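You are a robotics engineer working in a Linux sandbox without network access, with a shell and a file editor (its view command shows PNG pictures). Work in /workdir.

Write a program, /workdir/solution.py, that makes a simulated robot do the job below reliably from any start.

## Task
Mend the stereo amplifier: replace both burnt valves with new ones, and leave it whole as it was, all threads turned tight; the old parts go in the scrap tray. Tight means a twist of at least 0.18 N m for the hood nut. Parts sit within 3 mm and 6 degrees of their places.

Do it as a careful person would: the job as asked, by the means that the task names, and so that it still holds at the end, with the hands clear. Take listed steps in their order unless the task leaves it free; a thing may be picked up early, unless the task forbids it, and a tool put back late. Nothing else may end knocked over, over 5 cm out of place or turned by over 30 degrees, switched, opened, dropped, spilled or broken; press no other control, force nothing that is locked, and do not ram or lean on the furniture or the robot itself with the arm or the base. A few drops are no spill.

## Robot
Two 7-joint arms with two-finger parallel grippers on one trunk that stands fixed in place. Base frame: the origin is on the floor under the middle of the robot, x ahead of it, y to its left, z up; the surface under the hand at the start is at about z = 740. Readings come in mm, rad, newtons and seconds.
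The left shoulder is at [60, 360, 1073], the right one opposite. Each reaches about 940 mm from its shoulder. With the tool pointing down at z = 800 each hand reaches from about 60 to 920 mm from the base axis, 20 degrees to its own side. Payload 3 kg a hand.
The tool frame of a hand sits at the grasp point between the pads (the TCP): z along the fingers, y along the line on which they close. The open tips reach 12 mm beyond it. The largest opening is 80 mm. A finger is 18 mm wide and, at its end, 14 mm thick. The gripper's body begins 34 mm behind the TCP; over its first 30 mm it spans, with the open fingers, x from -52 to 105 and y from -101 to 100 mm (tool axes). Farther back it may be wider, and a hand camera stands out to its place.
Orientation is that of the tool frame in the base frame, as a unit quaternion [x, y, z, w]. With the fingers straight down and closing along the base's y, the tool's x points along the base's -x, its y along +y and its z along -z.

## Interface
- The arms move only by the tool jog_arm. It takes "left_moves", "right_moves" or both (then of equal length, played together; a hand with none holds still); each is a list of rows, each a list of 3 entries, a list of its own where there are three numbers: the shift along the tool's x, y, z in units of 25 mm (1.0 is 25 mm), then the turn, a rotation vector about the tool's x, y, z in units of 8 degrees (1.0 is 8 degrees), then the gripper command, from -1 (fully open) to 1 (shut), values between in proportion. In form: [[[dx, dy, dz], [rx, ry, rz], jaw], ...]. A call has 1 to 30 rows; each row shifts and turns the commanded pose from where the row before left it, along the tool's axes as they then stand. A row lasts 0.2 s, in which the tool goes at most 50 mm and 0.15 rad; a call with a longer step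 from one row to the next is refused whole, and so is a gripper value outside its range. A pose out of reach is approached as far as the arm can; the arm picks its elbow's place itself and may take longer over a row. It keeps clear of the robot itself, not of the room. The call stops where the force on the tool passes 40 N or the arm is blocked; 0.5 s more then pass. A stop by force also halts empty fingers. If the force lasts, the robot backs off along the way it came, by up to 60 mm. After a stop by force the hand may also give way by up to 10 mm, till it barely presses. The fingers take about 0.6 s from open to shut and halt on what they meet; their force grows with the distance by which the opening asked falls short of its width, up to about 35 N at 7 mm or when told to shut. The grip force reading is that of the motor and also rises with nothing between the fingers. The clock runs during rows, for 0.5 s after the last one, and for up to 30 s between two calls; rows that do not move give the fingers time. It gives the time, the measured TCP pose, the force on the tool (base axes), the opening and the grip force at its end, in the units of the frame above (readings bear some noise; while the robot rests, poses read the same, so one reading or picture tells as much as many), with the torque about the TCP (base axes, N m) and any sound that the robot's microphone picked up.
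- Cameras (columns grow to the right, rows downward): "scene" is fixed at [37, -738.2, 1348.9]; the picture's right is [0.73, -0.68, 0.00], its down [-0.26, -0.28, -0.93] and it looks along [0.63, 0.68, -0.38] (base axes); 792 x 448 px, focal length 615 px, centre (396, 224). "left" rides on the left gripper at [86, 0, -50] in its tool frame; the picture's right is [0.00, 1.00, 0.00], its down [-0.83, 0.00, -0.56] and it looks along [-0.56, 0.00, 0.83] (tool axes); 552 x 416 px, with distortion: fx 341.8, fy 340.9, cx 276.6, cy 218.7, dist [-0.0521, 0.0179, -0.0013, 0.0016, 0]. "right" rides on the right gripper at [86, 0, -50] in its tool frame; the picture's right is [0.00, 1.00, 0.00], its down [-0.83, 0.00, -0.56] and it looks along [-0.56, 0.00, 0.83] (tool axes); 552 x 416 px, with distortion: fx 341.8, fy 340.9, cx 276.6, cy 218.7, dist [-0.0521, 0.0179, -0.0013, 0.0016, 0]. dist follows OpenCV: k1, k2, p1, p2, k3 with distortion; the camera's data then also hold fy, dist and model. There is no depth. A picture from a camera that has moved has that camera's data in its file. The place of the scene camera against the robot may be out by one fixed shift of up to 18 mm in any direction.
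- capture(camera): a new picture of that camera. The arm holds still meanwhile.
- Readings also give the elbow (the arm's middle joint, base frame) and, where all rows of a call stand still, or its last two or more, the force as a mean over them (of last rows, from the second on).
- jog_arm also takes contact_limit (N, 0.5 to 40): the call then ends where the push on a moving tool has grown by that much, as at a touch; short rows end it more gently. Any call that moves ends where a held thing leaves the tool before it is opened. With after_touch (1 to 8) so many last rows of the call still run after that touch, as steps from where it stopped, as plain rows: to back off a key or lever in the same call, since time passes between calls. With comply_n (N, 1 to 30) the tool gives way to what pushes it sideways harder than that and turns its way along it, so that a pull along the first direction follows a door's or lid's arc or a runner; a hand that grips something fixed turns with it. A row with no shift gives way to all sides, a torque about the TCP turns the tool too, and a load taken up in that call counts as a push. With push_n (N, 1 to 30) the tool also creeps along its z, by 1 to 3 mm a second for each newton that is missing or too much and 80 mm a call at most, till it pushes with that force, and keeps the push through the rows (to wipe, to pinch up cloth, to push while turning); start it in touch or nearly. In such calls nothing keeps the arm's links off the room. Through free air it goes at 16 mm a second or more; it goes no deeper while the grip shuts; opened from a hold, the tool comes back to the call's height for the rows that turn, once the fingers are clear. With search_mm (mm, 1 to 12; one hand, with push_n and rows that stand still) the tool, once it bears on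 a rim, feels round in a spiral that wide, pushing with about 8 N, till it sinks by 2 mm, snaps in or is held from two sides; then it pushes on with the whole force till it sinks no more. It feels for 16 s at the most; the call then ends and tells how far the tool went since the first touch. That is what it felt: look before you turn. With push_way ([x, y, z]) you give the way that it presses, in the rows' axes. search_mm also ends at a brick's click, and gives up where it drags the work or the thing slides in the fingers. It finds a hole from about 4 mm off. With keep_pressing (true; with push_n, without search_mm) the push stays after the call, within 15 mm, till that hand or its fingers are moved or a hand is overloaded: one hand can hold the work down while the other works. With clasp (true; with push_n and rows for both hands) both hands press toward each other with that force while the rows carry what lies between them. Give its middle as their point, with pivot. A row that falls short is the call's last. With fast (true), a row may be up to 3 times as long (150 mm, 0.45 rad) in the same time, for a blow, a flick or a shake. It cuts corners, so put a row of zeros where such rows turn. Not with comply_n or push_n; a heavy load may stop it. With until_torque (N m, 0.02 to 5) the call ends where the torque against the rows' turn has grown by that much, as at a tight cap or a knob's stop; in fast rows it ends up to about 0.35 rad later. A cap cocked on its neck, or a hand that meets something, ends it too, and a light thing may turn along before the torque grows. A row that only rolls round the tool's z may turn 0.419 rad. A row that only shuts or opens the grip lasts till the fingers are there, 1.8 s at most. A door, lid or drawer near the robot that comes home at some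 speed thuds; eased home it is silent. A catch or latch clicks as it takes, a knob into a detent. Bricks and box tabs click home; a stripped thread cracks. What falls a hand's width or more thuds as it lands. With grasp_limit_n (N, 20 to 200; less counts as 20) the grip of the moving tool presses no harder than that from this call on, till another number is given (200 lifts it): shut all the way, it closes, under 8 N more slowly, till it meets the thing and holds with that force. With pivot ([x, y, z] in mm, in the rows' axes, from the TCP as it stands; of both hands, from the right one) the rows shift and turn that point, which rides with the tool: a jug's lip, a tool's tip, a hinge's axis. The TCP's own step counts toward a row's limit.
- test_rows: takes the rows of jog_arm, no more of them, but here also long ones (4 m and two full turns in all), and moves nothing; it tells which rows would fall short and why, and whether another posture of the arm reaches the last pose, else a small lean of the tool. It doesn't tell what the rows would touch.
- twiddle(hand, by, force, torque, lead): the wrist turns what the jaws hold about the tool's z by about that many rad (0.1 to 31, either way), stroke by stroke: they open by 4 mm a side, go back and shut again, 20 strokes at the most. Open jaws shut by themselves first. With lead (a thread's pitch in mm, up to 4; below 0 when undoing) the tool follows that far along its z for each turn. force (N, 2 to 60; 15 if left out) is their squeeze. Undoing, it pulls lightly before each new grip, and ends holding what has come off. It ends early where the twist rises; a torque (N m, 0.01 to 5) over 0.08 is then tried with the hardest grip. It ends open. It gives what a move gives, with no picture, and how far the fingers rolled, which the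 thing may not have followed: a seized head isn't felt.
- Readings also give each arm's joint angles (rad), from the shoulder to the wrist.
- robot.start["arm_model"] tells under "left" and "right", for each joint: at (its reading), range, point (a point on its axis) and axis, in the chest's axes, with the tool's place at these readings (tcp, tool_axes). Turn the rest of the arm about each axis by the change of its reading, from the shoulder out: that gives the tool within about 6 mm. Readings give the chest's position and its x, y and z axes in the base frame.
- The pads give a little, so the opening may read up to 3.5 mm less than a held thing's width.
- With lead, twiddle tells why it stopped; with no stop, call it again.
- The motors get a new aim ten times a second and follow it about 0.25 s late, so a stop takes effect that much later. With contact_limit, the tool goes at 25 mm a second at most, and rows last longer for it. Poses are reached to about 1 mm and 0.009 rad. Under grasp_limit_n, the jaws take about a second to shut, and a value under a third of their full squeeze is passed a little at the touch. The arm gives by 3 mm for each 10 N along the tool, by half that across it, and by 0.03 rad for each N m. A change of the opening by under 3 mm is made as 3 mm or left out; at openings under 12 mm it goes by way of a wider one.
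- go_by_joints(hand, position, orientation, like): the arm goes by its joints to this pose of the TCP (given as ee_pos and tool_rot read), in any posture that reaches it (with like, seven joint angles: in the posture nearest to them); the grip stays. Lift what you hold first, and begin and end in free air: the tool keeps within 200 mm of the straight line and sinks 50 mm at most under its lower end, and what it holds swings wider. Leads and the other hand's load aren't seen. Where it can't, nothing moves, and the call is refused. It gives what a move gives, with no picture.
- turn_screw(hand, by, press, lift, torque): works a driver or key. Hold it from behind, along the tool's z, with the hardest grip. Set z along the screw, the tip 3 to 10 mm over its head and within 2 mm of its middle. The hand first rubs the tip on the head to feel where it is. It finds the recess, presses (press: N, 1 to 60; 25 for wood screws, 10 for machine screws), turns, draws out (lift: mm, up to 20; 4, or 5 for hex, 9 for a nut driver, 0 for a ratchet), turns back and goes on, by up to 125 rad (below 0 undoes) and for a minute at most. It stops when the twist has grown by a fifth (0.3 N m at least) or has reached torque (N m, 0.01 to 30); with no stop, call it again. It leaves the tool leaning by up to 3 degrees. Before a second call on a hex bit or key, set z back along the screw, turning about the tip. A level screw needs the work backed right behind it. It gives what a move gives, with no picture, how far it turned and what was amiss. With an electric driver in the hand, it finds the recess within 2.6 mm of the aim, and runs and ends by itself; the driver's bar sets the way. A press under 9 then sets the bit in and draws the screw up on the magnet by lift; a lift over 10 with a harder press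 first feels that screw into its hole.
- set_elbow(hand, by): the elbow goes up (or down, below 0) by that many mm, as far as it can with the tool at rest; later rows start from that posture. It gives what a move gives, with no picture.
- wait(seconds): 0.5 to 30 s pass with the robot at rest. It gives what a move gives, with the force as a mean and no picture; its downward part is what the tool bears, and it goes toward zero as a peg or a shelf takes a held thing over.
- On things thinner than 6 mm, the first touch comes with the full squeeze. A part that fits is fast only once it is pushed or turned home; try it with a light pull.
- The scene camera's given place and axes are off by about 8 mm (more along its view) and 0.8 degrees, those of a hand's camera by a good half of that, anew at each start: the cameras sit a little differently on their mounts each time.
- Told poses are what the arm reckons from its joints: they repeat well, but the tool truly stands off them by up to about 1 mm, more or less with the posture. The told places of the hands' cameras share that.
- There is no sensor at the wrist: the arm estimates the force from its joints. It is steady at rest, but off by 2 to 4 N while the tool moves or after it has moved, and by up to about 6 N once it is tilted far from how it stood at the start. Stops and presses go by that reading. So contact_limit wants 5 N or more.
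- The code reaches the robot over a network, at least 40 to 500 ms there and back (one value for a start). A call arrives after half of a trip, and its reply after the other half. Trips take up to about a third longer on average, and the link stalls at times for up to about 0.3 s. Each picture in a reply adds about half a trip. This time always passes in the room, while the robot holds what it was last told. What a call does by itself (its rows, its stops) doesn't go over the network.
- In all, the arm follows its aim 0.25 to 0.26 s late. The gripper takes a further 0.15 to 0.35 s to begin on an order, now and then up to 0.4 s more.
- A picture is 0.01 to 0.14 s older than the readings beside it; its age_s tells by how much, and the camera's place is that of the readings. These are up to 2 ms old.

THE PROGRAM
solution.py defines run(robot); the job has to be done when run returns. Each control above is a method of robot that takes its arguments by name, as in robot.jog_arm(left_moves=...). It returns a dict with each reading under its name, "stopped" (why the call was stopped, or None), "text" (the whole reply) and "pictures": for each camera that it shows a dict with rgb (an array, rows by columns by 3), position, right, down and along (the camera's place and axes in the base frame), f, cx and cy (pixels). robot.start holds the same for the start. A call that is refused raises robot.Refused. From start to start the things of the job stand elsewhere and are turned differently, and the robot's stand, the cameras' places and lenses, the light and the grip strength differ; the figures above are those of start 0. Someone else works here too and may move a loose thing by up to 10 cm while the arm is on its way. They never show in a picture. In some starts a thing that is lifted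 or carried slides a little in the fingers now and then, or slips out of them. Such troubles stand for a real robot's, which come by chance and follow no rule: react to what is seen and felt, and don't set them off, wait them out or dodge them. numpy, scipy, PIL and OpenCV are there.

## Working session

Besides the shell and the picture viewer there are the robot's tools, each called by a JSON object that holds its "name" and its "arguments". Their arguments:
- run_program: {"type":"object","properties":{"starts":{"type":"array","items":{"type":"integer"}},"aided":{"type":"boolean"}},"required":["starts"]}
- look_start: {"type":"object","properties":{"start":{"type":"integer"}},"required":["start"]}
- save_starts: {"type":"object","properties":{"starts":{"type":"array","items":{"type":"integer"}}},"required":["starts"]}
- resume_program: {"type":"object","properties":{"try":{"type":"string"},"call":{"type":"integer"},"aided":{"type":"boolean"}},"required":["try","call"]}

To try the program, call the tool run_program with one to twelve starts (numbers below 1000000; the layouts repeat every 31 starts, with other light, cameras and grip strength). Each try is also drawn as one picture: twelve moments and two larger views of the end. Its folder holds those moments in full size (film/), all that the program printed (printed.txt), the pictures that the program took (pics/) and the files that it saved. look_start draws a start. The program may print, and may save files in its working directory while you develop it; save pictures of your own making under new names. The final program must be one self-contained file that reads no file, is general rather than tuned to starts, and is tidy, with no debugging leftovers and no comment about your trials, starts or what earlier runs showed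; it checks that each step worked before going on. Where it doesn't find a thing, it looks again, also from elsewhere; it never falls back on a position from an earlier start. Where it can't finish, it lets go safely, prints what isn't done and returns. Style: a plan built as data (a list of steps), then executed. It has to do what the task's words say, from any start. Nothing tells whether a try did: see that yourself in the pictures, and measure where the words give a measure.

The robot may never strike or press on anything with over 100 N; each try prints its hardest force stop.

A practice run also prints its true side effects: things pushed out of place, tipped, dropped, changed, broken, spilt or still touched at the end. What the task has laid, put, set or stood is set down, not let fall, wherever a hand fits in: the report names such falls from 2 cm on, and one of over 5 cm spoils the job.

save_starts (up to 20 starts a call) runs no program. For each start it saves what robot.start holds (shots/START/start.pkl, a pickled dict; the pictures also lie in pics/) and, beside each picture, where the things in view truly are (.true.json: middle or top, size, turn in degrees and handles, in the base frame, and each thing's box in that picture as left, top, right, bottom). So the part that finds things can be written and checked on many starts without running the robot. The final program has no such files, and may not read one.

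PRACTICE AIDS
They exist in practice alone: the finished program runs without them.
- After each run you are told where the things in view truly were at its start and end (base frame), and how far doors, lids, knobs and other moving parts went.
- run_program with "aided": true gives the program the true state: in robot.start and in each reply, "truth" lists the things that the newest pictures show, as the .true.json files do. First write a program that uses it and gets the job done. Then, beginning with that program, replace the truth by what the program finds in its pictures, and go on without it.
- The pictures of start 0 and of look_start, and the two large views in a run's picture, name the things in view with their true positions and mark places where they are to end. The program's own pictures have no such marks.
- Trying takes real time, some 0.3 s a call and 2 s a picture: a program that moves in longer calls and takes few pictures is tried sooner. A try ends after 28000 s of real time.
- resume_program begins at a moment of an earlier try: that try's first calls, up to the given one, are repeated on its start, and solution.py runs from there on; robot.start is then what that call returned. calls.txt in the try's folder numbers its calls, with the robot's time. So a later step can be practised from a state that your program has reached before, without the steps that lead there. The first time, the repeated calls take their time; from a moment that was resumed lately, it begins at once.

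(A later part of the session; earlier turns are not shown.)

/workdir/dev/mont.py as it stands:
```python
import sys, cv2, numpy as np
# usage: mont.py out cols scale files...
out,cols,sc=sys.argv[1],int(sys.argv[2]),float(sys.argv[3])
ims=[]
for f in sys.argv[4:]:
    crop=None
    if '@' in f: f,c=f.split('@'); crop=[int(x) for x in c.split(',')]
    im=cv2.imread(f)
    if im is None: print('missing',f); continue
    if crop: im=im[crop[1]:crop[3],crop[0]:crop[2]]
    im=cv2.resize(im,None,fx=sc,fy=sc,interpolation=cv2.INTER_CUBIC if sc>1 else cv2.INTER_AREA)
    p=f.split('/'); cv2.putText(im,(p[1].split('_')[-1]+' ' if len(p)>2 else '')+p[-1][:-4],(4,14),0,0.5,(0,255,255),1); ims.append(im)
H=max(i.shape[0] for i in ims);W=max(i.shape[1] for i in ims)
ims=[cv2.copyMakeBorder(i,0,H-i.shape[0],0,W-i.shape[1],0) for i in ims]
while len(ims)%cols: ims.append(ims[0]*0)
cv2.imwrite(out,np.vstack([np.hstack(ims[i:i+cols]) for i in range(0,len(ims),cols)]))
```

```bash
cd /workdir; D=$(ls -d runs/* | tail -1); echo $D; cut -c1-200 $D/printed.txt | sed 's/  */ /g';  python3 dev/mont.py v/a.png 3 1 $D/h01.png $D/h04.png $D/h06.png $D/h07.png $D/h11.png $D/h14.png $D/h16.png $D/h17.png $D/h18.png
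```

```text
runs/008_start3
330.1 r go p [ 560.4 -329.5 1049.7] e [ 0.4 0.5 -0.3] r [-0. -0.23 0.34] F [-0.4 0.1 -0.3] T [-0.08 0.08 0.13] w 46.4 g 0.0 
332.0 l go p [559.6 230. 950. ] e [-0.4 0. 0. ] r [0.11 0.11 0.11] F [-0.3 0.6 0. ] T [0.02 0.02 0. ] w 79.9 g 0.0 
 new valve [([548.0, 222.0, 764.0], 15.0, 92), ([643.0, 184.0, 764.0], -80.0, 92)]
333.4 l grip50 p [559.6 230.2 949.8] e [-0.4 0.2 -0.2] r [0. 0. 0.] F [-0.3 0.7 -0.1] T [ 0.1 0. -0.15] w 50.0 g 0.1 
336.7 l go p [549.1 234. 886.7] e [0.26 0.03 0.7 ] r [0. 0.21 0.06] F [-0.2 -0.5 -0.2] T [ 0.19 -0.06 -0.16] w 50.0 g 0.1 
337.7 l go p [549.1 234.1 816.9] e [0.26 0.13 0.9 ] r [-0.08 0.07 -0.06] F [-0.4 -0.7 0.4] T [ 0.4 0.04 -0.3 ] w 50.0 g 0.0 
340.6 l go p [549.3 234.5 766.3] e [0.46 0.53 0.3 ] r [ 0.07 0.07 -0.06] F [-0.7 0.3 -1. ] T [ 0.17 0. -0.17] w 50.0 g 0.0 
342.6 l grip0 p [549. 234.5 766.2] e [0.16 0.53 0.2 ] r [-0.03 0.03 0.04] F [-0.9 0.5 -0.9] T [ 0.09 -0.07 -0.11] w 28.1 g 44.2 
 new valve [([548.0, 221.0, 763.0], 8.0, 92), ([643.0, 184.0, 764.0], -80.0, 92)]
344.6 l go p [548.6 234.7 915.7] e [-0.24 0.73 -0.3 ] r [ 0.07 0.07 -0.06] F [ 0.4 -1.2 -1.7] T [ 0.43 -0.06 -0.47] w 28.1 g 44.2 
 new valve [([547.0, 222.0, 913.0], 8.0, 92), ([643.0, 184.0, 764.0], -80.0, 92)]
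axis [-0. -0. 1.]
349.1 l go p [602.7 105.1 976.3] e [0.58 0.42 0.3 ] r [0.05 0.09 0.06] F [ 0.4 0. -0.8] T [ 0.35 0.01 -0.16] w 27.7 g 43.5 
350.6 l go p [603.2 44.9 870.8] e [ 1.08 0.22 -0.2 ] r [ 0.03 -0.01 0.07] F [-0.9 -0.4 0.2] T [ 0.4 -0.08 -0.01] w 27.7 g 44.0 
 new valve [([605.0, 44.0, 857.0], 168.0, 2)]
352.0 l go p [600.9 44.6 868.4] e [0.86 0.13 0.2 ] r [ 0.03 -0.01 0.07] F [-0.7 -0.1 0. ] T [ 0.29 0.12 -0.03] w 27.7 g 43.7 
352.9 l go p [601. 44.8 868.4] e [0.74 0.25 0.6 ] r [0.11 0.08 0.21] F [-0.7 0. -0.2] T [ 0.28 0.12 -0.04] w 27.7 g 44.1 
353.7 l go p [600.8 44.6 867.3] e [ 0.42 0.16 -0.1 ] r [0.15 0.07 0.1 ] F [-0.9 -0.4 0.2] T [ 0.23 -0.11 -0.02] w 27.7 g 44.0 
 new valve [([603.0, 44.0, 854.0], 168.0, 2)]
355.0 l go p [600.8 44.6 864.9] e [0.42 0.16 0.5 ] r [ 0.03 -0.01 0.07] F [-0.5 -0.4 0.3] T [ 0.2 0.02 -0.12] w 27.7 g 43.9 
356.0 l go p [600.8 44.8 861.8] e [0.42 0.36 0.4 ] r [0.15 0.07 0.1 ] F [-0.8 0.2 -0.3] T [ 0.29 0.18 -0.19] w 27.7 g 44.1 
357.1 l go p [600.9 44.8 861.3] e [0.52 0.36 2.9 ] r [ 0.03 -0.01 0.07] F [-0.9 0.5 7.1] T [ 0.41 0.21 -0.19] w 27.7 g 44.1 
358.1 l go p [600.9 44.9 861.3] e [0.52 0.46 5.9 ] r [-0.03 -0.11 0.18] F [-1.7 0.7 14.3] T [ 0.43 0.25 -0.14] w 27.7 g 44.1 
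359.2 l go p [600.9 44.9 861.2] e [0.52 0.46 8.8 ] r [-0.14 -0.09 0.14] F [-2.1 0.9 21.8] T [ 0.46 0.29 -0.18] w 27.7 g 44.0 
360.2 l go p [600.9 45. 861.2] e [ 0.52 0.56 11.8 ] r [-0.18 -0.08 0.24] F [-2.4 1. 28.9] T [ 0.46 0.29 -0.16] w 27.7 g 44.1 
361.3 l go p [601.2 45.1 861.1] e [ 0.82 0.66 14.7 ] r [-0.21 -0.23 0.23] F [-2.6 1. 36.5] T [ 0.48 0.32 -0.1 ] w 27.7 g 43.9 
362.3 l go p [602.2 44.8 860.3] e [ 1.82 0.36 16.9 ] r [-0.25 -0.22 0.33] F [ 0.7 -1. 0.6] T [ 0.34 0.26 -0.14] w 27.7 g 44.0 stopped in row 2 (left hand): the force on the tool passed its limit
363.4 l go p [602.8 44.6 858.3] e [ 0.6 -0.2 1. ] r [-0.17 -0.34 -0.04] F [ 3.2 -1.9 3.8] T [ 0.22 0. -0.1 ] w 27.7 g 44.0 {'stops so far': '1, the hardest at 44 N'}
 new valve [([605.0, 44.0, 845.0], 167.0, 2)]
365.0 l go p [601.9 45.2 862.1] e [-0.3 0.4 -0.2] r [0. 0. 0.] F [-0.3 0.1 -0.2] T [ 0.31 -0.02 -0.24] w 27.7 g 43.8 {'stops so far': '1, the hardest at 44 N'}
366.3 l grip40 p [601.9 45.1 862.2] e [-0.3 0.3 -0.1] r [0. 0. 0.] F [-0.2 0.2 0.1] T [ 0.31 -0.01 -0.24] w 39.6 g 0.1 {'stops so far': '1, the hardest at 44 N'}
368.5 l go p [ 581.6 52.1 1014.1] e [-0.54 0.07 0.7 ] r [ 0.09 -0.12 0.05] F [-0.4 0.1 -1.3] T [ 0.26 0.04 -0.3 ] w 39.6 g 0.1 {'stops so far': '1, the hardest at 44 N'}
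 new valve [([651.0, 29.0, 813.0], -90.0, 92)]
369.6 l grip40 p [ 581.9 51.9 1013.4] e [-0.24 -0.13 -0. ] r [0. 0. 0.] F [-0.2 -0.5 -1.3] T [ 0.37 0.01 -0.17] w 39.6 g 0.1 {'stops so far': '1, the hardest at 44 N'}
371.2 l go p [600.2 86.4 979.9] e [-62.78 -98.6 93.9 ] r [-11.89 -56.7 -13.81] F [-0.1 1. -0.4] T [ 0.15 0.19 -0.27] w 39.6 g 0.1 {'stops so far': '1, the hardest at 44 N'}
372.4 l go p [636.2 74.1 953.1] e [ -26.78 -110.9 137.1 ] r [-12.36 -57.32 -13.69] F [-0.7 0.4 -0.1] T [ 0.17 0.15 -0.16] w 39.6 g 0.1 {'stops so far': '1, the hardest at 44 N'}
374.6 l go p [658.4 65.6 936.2] e [ -4.58 -119.4 170.2 ] r [-12.79 -58.15 -13.46] F [ 0. -0.8 0.1] T [ 0.11 0.04 -0.09] w 39.6 g 0.1 {'stops so far': '1, the hardest at 44 N'}
376.1 l grip0 p [658.4 65.7 936.3] e [ -4.58 -119.3 170.3 ] r [-12.79 -58.15 -13.46] F [ 0. -0.8 0. ] T [ 0.12 0.03 -0.09] w 0.0 g 33.4 {'stops so far': '1, the hardest at 44 N'}
 new valve [([651.0, 29.0, 813.0], -90.0, 92), ([643.0, 184.0, 764.0], -80.0, 92)]
378.2 l go p [ 537.2 109.2 1012.2] e [-125.78 -75.8 96.2 ] r [-12.67 -58.26 -13.49] F [ 0.3 0. -0.9] T [ 0.32 -0.15 -0.02] w 0.0 g 34.0 {'stops so far': '1, the hardest at 44 N'}
 new valve [([651.0, 29.0, 813.0], -90.0, 92), ([643.0, 184.0, 764.0], -80.0, 92)]
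axis [0. 0. 1.]
380.4 l go p [ 497.1 60.3 1012.7] e [-105.02 100.98 28.7 ] r [ -7.86 8.42 -28.7 ] F [ 0.7 0.6 -0.3] T [ 0.45 0.04 -0.3 ] w 0.0 g 33.8 {'stops so far': '1, the hardest at 44 N'}
381.9 l go p [479.4 51.2 910. ] e [-122.72 91.88 31. ] r [ -7.97 8.4 -28.5 ] F [-0.5 0.2 -0.1] T [ 0.19 0. -0.06] w 0.0 g 34.1 {'stops so far': '1, the hardest at 44 N'}
 new valve [([651.0, 29.0, 813.0], -90.0, 92), ([643.0, 184.0, 764.0], -80.0, 92)]
383.9 l go p [ 471. -125.4 937.9] e [-206.84 76.17 48.9 ] r [ -7.72 8.45 -28.48] F [1.2 0.3 0.6] T [ 0.27 0.15 -0.23] w 0.0 g 33.6 {'stops so far': '1, the hardest at 44 N'}
385.2 l go p [ 548.2 -154.5 909.1] e [-213.76 31.35 38. ] r [ -7.76 8.44 -28.64] F [1. 0.6 0.2] T [ 0.25 0.18 -0.23] w 0.0 g 34.3 {'stops so far': '1, the hardest at 44 N'}
386.4 l go p [ 577.3 -117. 911.5] e [-191.58 24.04 29.5 ] r [ -7.7 8.45 -28.74] F [-0.8 0.9 -0.5] T [ 0.32 -0.09 -0.27] w 0.0 g 33.6 {'stops so far': '1, the hardest at 44 N'}
 new valve [([651.0, 29.0, 813.0], -90.0, 92)]
387.6 l go p [ 577.1 -117.6 908.5] e [-191.78 23.44 29.5 ] r [ -7.76 8.44 -28.64] F [-0.6 -0.2 -0.1] T [ 0.25 -0.05 -0.21] w 0.0 g 34.0 {'stops so far': '1, the hardest at 44 N'}
388.7 l go p [ 576.9 -117.9 905.1] e [-191.98 23.14 29.1 ] r [ -7.86 8.42 -28.7 ] F [-0.8 -0.3 0.1] T [ 0.26 -0.02 -0.08] w 0.0 g 34.2 {'stops so far': '1, the hardest at 44 N'}
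389.7 l go p [ 576.3 -118.8 902.7] e [-192.58 22.24 29.7 ] r [ -7.86 8.42 -28.7 ] F [-0.4 -0.2 0. ] T [ 0.42 0.02 -0.04] w 0.0 g 34.2 {'stops so far': '1, the hardest at 44 N'}
390.8 l go p [ 576.4 -118.8 898.8] e [-192.48 22.24 28.8 ] r [ -7.86 8.42 -28.7 ] F [-0.2 0.6 0.2] T [ 0.25 0.21 -0.06] w 0.0 g 34.3 {'stops so far': '1, the hardest at 44 N'}
391.8 l go p [ 576.2 -119.1 896.6] e [-192.68 21.94 29.6 ] r [ -7.76 8.44 -28.64] F [ 0.3 -0.1 0.5] T [ 0.21 0.13 -0.05] w 0.0 g 34.4 {'stops so far': '1, the hardest at 44 N'}
392.9 l go p [ 575.5 -119.6 893.3] e [-193.38 21.44 29.3 ] r [ -7.76 8.44 -28.64] F [ 0.7 0.1 -0.2] T [ 0.28 0.07 -0.11] w 0.0 g 34.5 {'stops so far': '1, the hardest at 44 N'}
393.9 l go p [ 574.9 -119.4 889.8] e [-193.98 21.64 28.8 ] r [ -7.76 8.44 -28.64] F [-0.1 0.6 0.8] T [ 0.17 0.06 -0.05] w 0.0 g 34.6 {'stops so far': '1, the hardest at 44 N'}
395.0 l go p [ 573.9 -120.4 887.2] e [-194.98 20.64 29.2 ] r [ -7.86 8.42 -28.7 ] F [-0.2 1.6 0.5] T [ 0.13 -0.24 -0.26] w 0.0 g 34.2 {'stops so far': '1, the hardest at 44 N'}
396.0 l go p [ 574. -120.6 884.5] e [-194.88 20.44 29.5 ] r [ -7.76 8.44 -28.64] F [0.1 1.1 0.2] T [ 0.35 0.06 -0.19] w 0.0 g 33.8 {'stops so far': '1, the hardest at 44 N'}
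 new valve [([651.0, 29.0, 813.0], -90.0, 92)]
397.8 l go p [ 574.8 -119.2 889.7] e [-194.08 21.84 29.7 ] r [ -7.76 8.44 -28.64] F [-0.4 0.8 -0.1] T [ 0.14 0.08 -0.43] w 0.0 g 34.1 {'stops so far': '1, the hardest at 44 N'}
399.2 l grip40 p [ 574.7 -119.3 889.6] e [-194.18 21.74 29.6 ] r [ -7.86 8.42 -28.7 ] F [-0.4 0.9 -0.1] T [ 0.13 0.08 -0.43] w 40.0 g 0.1 {'stops so far': '1, the hardest at 44 N'}
401.5 l go p [ 574.1 -101.9 1035.9] e [-170.37 48.02 30.9 ] r [ -7.72 8.56 -28.74] F [-0.3 -0.1 0.2] T [ 0.16 0.03 -0.16] w 40.0 g 0.1 {'stops so far': '1, the hardest at 44 N'}
 new valve []
```

View /workdir/v/a.png

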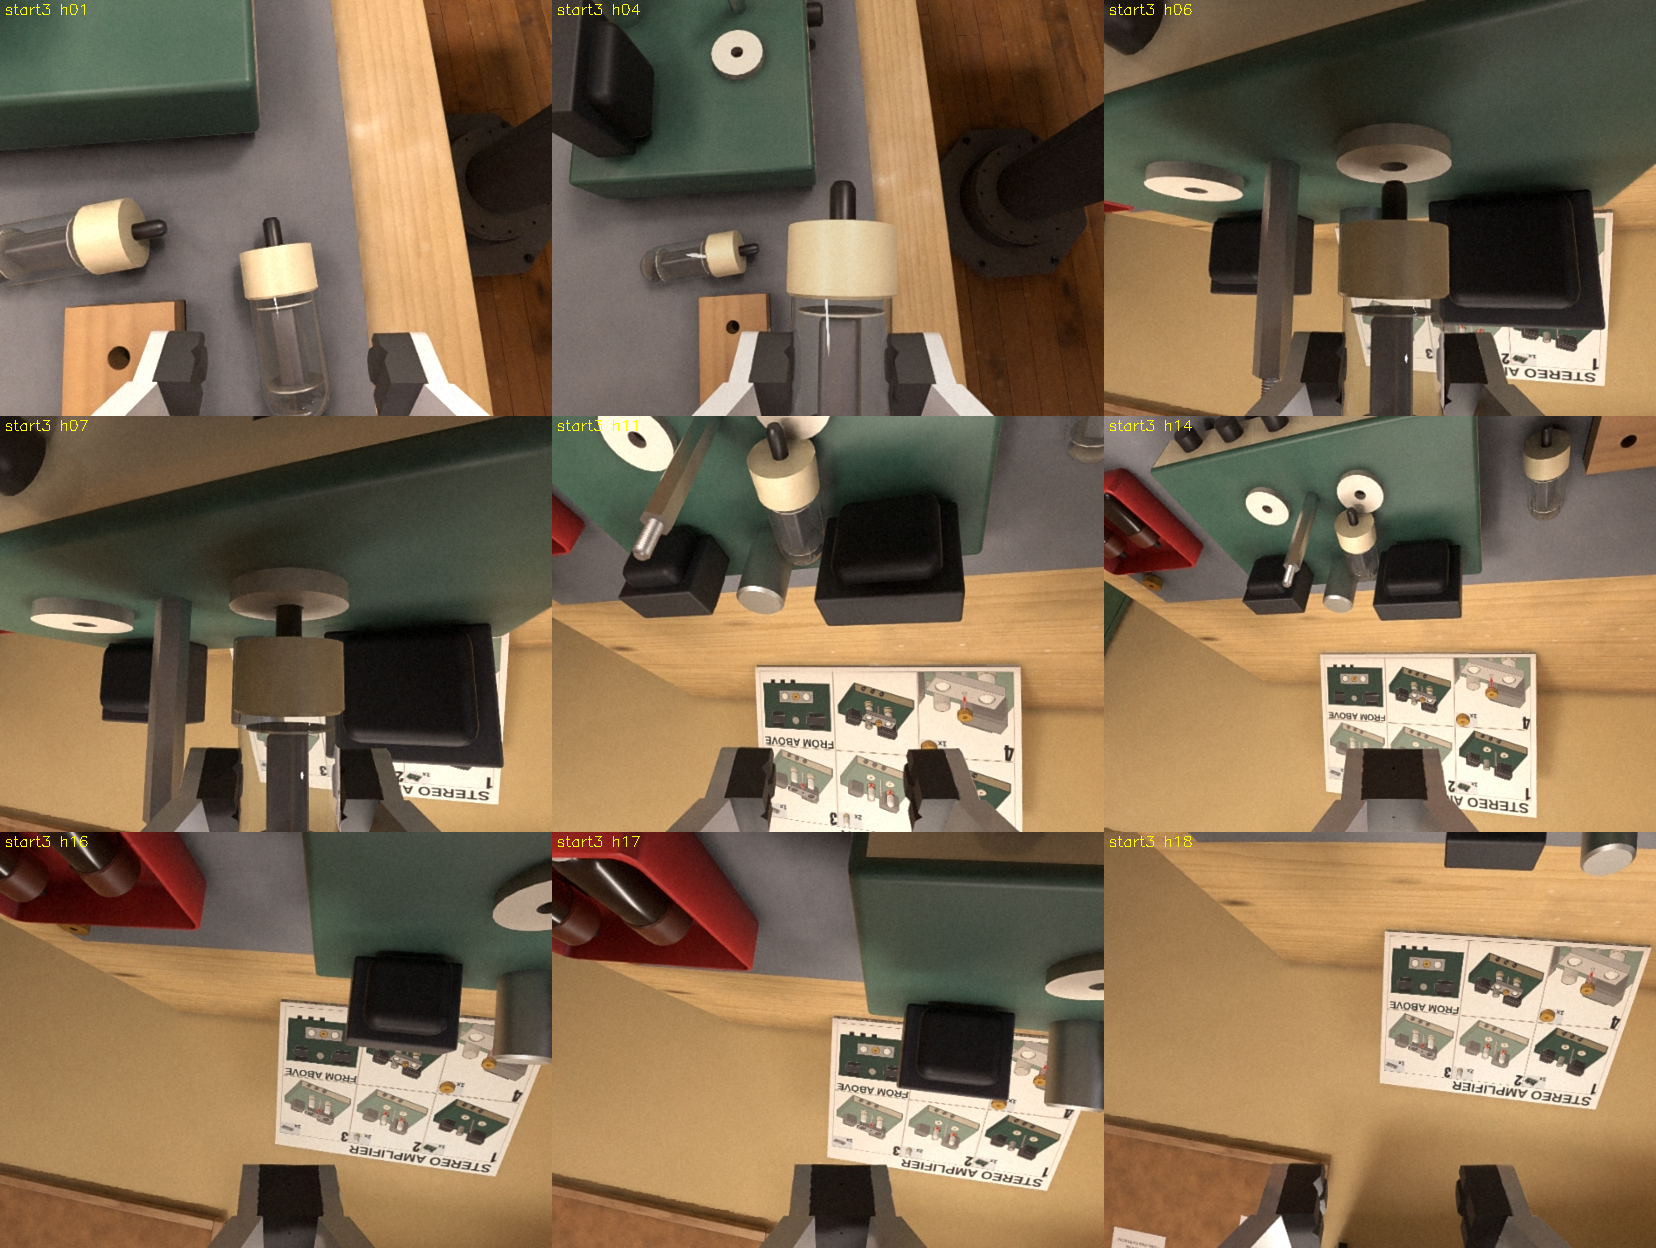

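```bash
cd /workdir; ls; ls dev parts runs; cat parts/10_geom.py; cat dev/mot.py
```

```text
dev
parts
pics
runs
shots
solution.py
start0
v
dev:
base.py
e1.py
e2.py
e3.py
e4.py
e5.py
e6.py
fit0.py
mont.py
mot.py
tl.py

parts:
10_geom.py

runs:
003_start3
004_start3
005_start3
006_start3
007_start1
008_start3
import cv2
import numpy as np
from scipy.spatial.transform import Rotation


# ---------------------------------------------------------------- geometry

X, Y, Z = np.eye(3)
DOWN = np.diag([-1.0, 1.0, -1.0])          # fingers down, closing along y


def vec(*values):
    return np.array(values, float)


def unit(v):
    return v / np.linalg.norm(v, axis=-1, keepdims=True)


def turn(axis, degrees):
    return Rotation.from_rotvec(np.radians(degrees) * np.asarray(axis, float)).as_matrix()


def angle_between(a, b):
    return np.degrees(np.arccos(np.clip(np.dot(unit(a), unit(b)), -1, 1)))


def swing(a, b):
    """Rotation vector of the shortest turn from direction a to direction b."""
    axis = np.cross(a, b)
    size = np.linalg.norm(axis)
    return axis / size * np.arctan2(size, np.dot(a, b)) if size > 1e-9 else np.zeros(3)


class Pose:
    """A place p (mm) and axes R (columns)."""

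    def __init__(self, p=(0, 0, 0), R=np.eye(3)):
        self.p, self.R = np.array(p, float), np.array(R, float)

    def __matmul__(self, other):
        return Pose(self.p + self.R @ other.p, self.R @ other.R)

    def __call__(self, points):
        return np.asarray(points, float) @ self.R.T + self.p

    def inverse(self):
        return Pose(-self.R.T @ self.p, self.R.T)

    def shifted(self, by):
        return Pose(self.p + by, self.R)

    def nudged(self, six):
        """Shifted (mm) and turned (degrees) along its own axes."""
        return self @ Pose(six[:3], cv2.Rodrigues(np.radians(six[3:6]))[0])

    @property
    def yaw(self):
        return np.degrees(np.arctan2(self.R[1, 0], self.R[0, 0]))

    @property
    def axis(self):
        return self.R[:, 2]


def level(x, y, z, yaw):
    return Pose((x, y, z), turn(Z, yaw))


def along(p, axis):
    """A pose at p whose z is the given axis."""
    return Pose(p, cv2.Rodrigues(swing(Z, unit(axis)) if axis[2] > -0.999 else np.pi * X)[0])


def roll_between(a, b):
    """The roll about the tool's z (rad) that is left when a's z has been swung onto b's."""
    rest = (cv2.Rodrigues(swing(a.axis, b.axis))[0] @ a.R).T @ b.R
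    return np.arctan2(rest[1, 0], rest[0, 0])


def sweep(a, b, step, roll=None, turn_step=0.14):
    """Poses on the straight way from a to b, b included; roll picks the way round."""
    tip = swing(a.axis, b.axis)
    roll = roll_between(a, b) if roll is None else roll
    count = max(1, int(np.ceil(max(np.linalg.norm(b.p - a.p) / step,
                                   np.hypot(np.linalg.norm(tip), roll) / turn_step))))
    return [Pose(a.p + t * (b.p - a.p), cv2.Rodrigues(t * tip)[0] @ a.R @ cv2.Rodrigues(t * roll * Z)[0])
            for t in np.arange(1, count + 1) / count]


class Chain:
    """Kinematics of one arm, for many poses at a time."""

    REST = vec(0, 0.2, 0, 1.9, 0, 1.1, 0)

    def __init__(self, model, chest):
        self.at, self.limits = np.array(model["at"]), np.array(model["range"])
        self.points, self.axes = chest(model["point"]), unit(np.array(model["axis"]) @ chest.R.T)
        self.tool = chest @ Pose(model["tcp"], Rotation.from_matrix(np.array(model["tool_axes"]).T).as_matrix())
        self.shoulder = self.points[0]
        self.sense = np.sign(self.axes[6] @ self.tool.axis)      # of the last joint, per roll of the tool
        self.cross = [np.cross(np.eye(3), a) for a in self.axes]

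    def forward(self, q):
        R, t = np.tile(np.eye(3), (len(q), 1, 1)), np.zeros((len(q), 3))
        points, axes = [], []
        for point, axis, K, a in zip(self.points, self.axes, self.cross, (q - self.at).T):
            points.append(R @ point + t)
            axes.append(R @ axis)
            R = R @ (np.eye(3) + np.sin(a)[:, None, None] * K + (1 - np.cos(a))[:, None, None] * (K @ K))
            t = points[-1] - R @ point
        return R @ self.tool.p + t, R @ self.tool.R, np.stack(points, 1), np.stack(axes, 1)

    def solve(self, poses):
        """Joint angles, reachability with room to spare, and joint places for each pose."""
        p, R = np.array([a.p for a in poses]), np.array([a.R for a in poses])
        rest = np.tile(self.REST, (len(p), 1))
        way = p - 200 * R[:, :, 2] - self.shoulder
        rest[:, 0] = 0.6 * np.arctan2(way[:, 1], way[:, 0]) * self.axes[0, 2]
        q = rest.copy()
        for i in range(30):
            here, axes_here, points, axes = self.forward(q)
            roll = np.arctan2(np.sum(axes_here[:, :, 1] * R[:, :, 0], 1), np.sum(axes_here[:, :, 0] * R[:, :, 0], 1))
            error = np.hstack([(p - here) / 400, np.cross(axes_here[:, :, 2], R[:, :, 2])])
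            J = np.concatenate([np.cross(axes, here[:, None] - points) / 400, axes], 2)[:, :6]
            J[:, :, 3:] -= np.sum(J[:, :, 3:] * axes_here[:, None, :, 2], 2, keepdims=True) * axes_here[:, None, :, 2]
            pull = (rest - q)[:, :6] * vec(0.3, 0, 0.3, 0, 0.1, 0) * (i < 24)
            error_left = error - np.einsum("nij,ni->nj", J, pull)
            push = np.linalg.solve(J.transpose(0, 2, 1) @ J + 2e-3 * np.eye(6), error_left[..., None])
            q[:, :6] = np.clip(q[:, :6] + np.clip((J @ push)[..., 0] + pull, -0.35, 0.35),
                               self.limits[:6, 0] + 0.08, self.limits[:6, 1] - 0.08)
            q[:, 3] = np.maximum(q[:, 3], 0.68)
            q[:, 6] += self.sense * roll
        middle, half = self.limits[6].mean(), np.ptp(self.limits[6]) / 2
        q[:, 6] = (q[:, 6] - middle + np.pi) % (2 * np.pi) - np.pi + middle
        reached = (np.linalg.norm(error, axis=1) < 0.004) & (abs(q[:, 6] - middle) < half - 0.15)
        return q, reached, points
import pickle
np.set_printoptions(precision=2, suppress=True, linewidth=160)
class Hand:
    def __init__(s,robot,name):
        s.r=robot; s.name=name; s.last=robot.start; s.aim=s.pose; s.jaw=float(np.clip(1-s.last[name+'_width']/40,-1,1)); s.truth=None
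    @property
    def pose(s): return Pose(s.last[s.name+'_ee_pos'],Rotation.from_quat(s.last[s.name+'_tool_rot']).as_matrix())
    def rd(s,k): return np.array(s.last[s.name+'_'+k])
    def rep(s,what):
        e=s.pose.p-s.aim.p; r=np.degrees(Rotation.from_matrix(s.pose.R@s.aim.R.T).as_rotvec())
        print(f"{s.last['time_s']} {s.name[0]} {what} p {s.pose.p} e {e} r {r} F {s.rd('ft_force')} T {s.rd('wrist_torque')} w {s.rd('width')} g {s.rd('gripper_force')}",s.last['stopped'] or '',
           {k:v for k,v in s.last.items() if not k.startswith(('left','right','chest','truth','pictures','text','time_s','stopped'))} or '')
    def rows(s,poses):
        out=[];a=s.aim
        for b in poses:
            d=a.inverse()@b; out.append([list(d.p/25),list(np.degrees(Rotation.from_matrix(d.R).as_rotvec())/8),s.jaw]); a=b
        return out
    def follow(s,poses,what='go',**k):
        for i in range(0,len(poses),30):
            s.last=s.r.jog_arm(**{s.name+'_moves':s.rows(poses[i:i+30])},**k); s.aim=poses[i:i+30][-1]
            if s.last['stopped'] or 'push_n' in k or 'comply_n' in k:
                s.rep(what); s.aim=s.pose; return s.last['stopped']
        s.rep(what)
    def go(s,*way,step=40,roll=None,**k):
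        poses=[];a=s.aim
        for b in way: poses+=sweep(a,b,step,roll); a=b; roll=None
        return s.follow(poses,**k)
    def grip(s,w,**k):
        s.jaw=float(np.clip(1-w/40,-1,1)); s.follow([s.aim],what=f'grip{w}',**k)
    def snap(s,name,cam=None):
        cam=cam or s.name; r=s.r.capture(camera=cam); pic=r['pictures'][cam]; s.truth=r.get('truth')
        cv2.imwrite(name+'.png',pic['rgb'][...,::-1]); pickle.dump(dict(pic=pic,read={**{k:v for k,v in s.last.items() if k!='pictures'},'truth':s.truth}),open(name+'.pkl','wb'))
    def thing(s,n): 
        t=[(t['centre'],t['yaw'],t['tilt']) for t in s.truth if t['name']==n]; print('   ',n,t); return t
```

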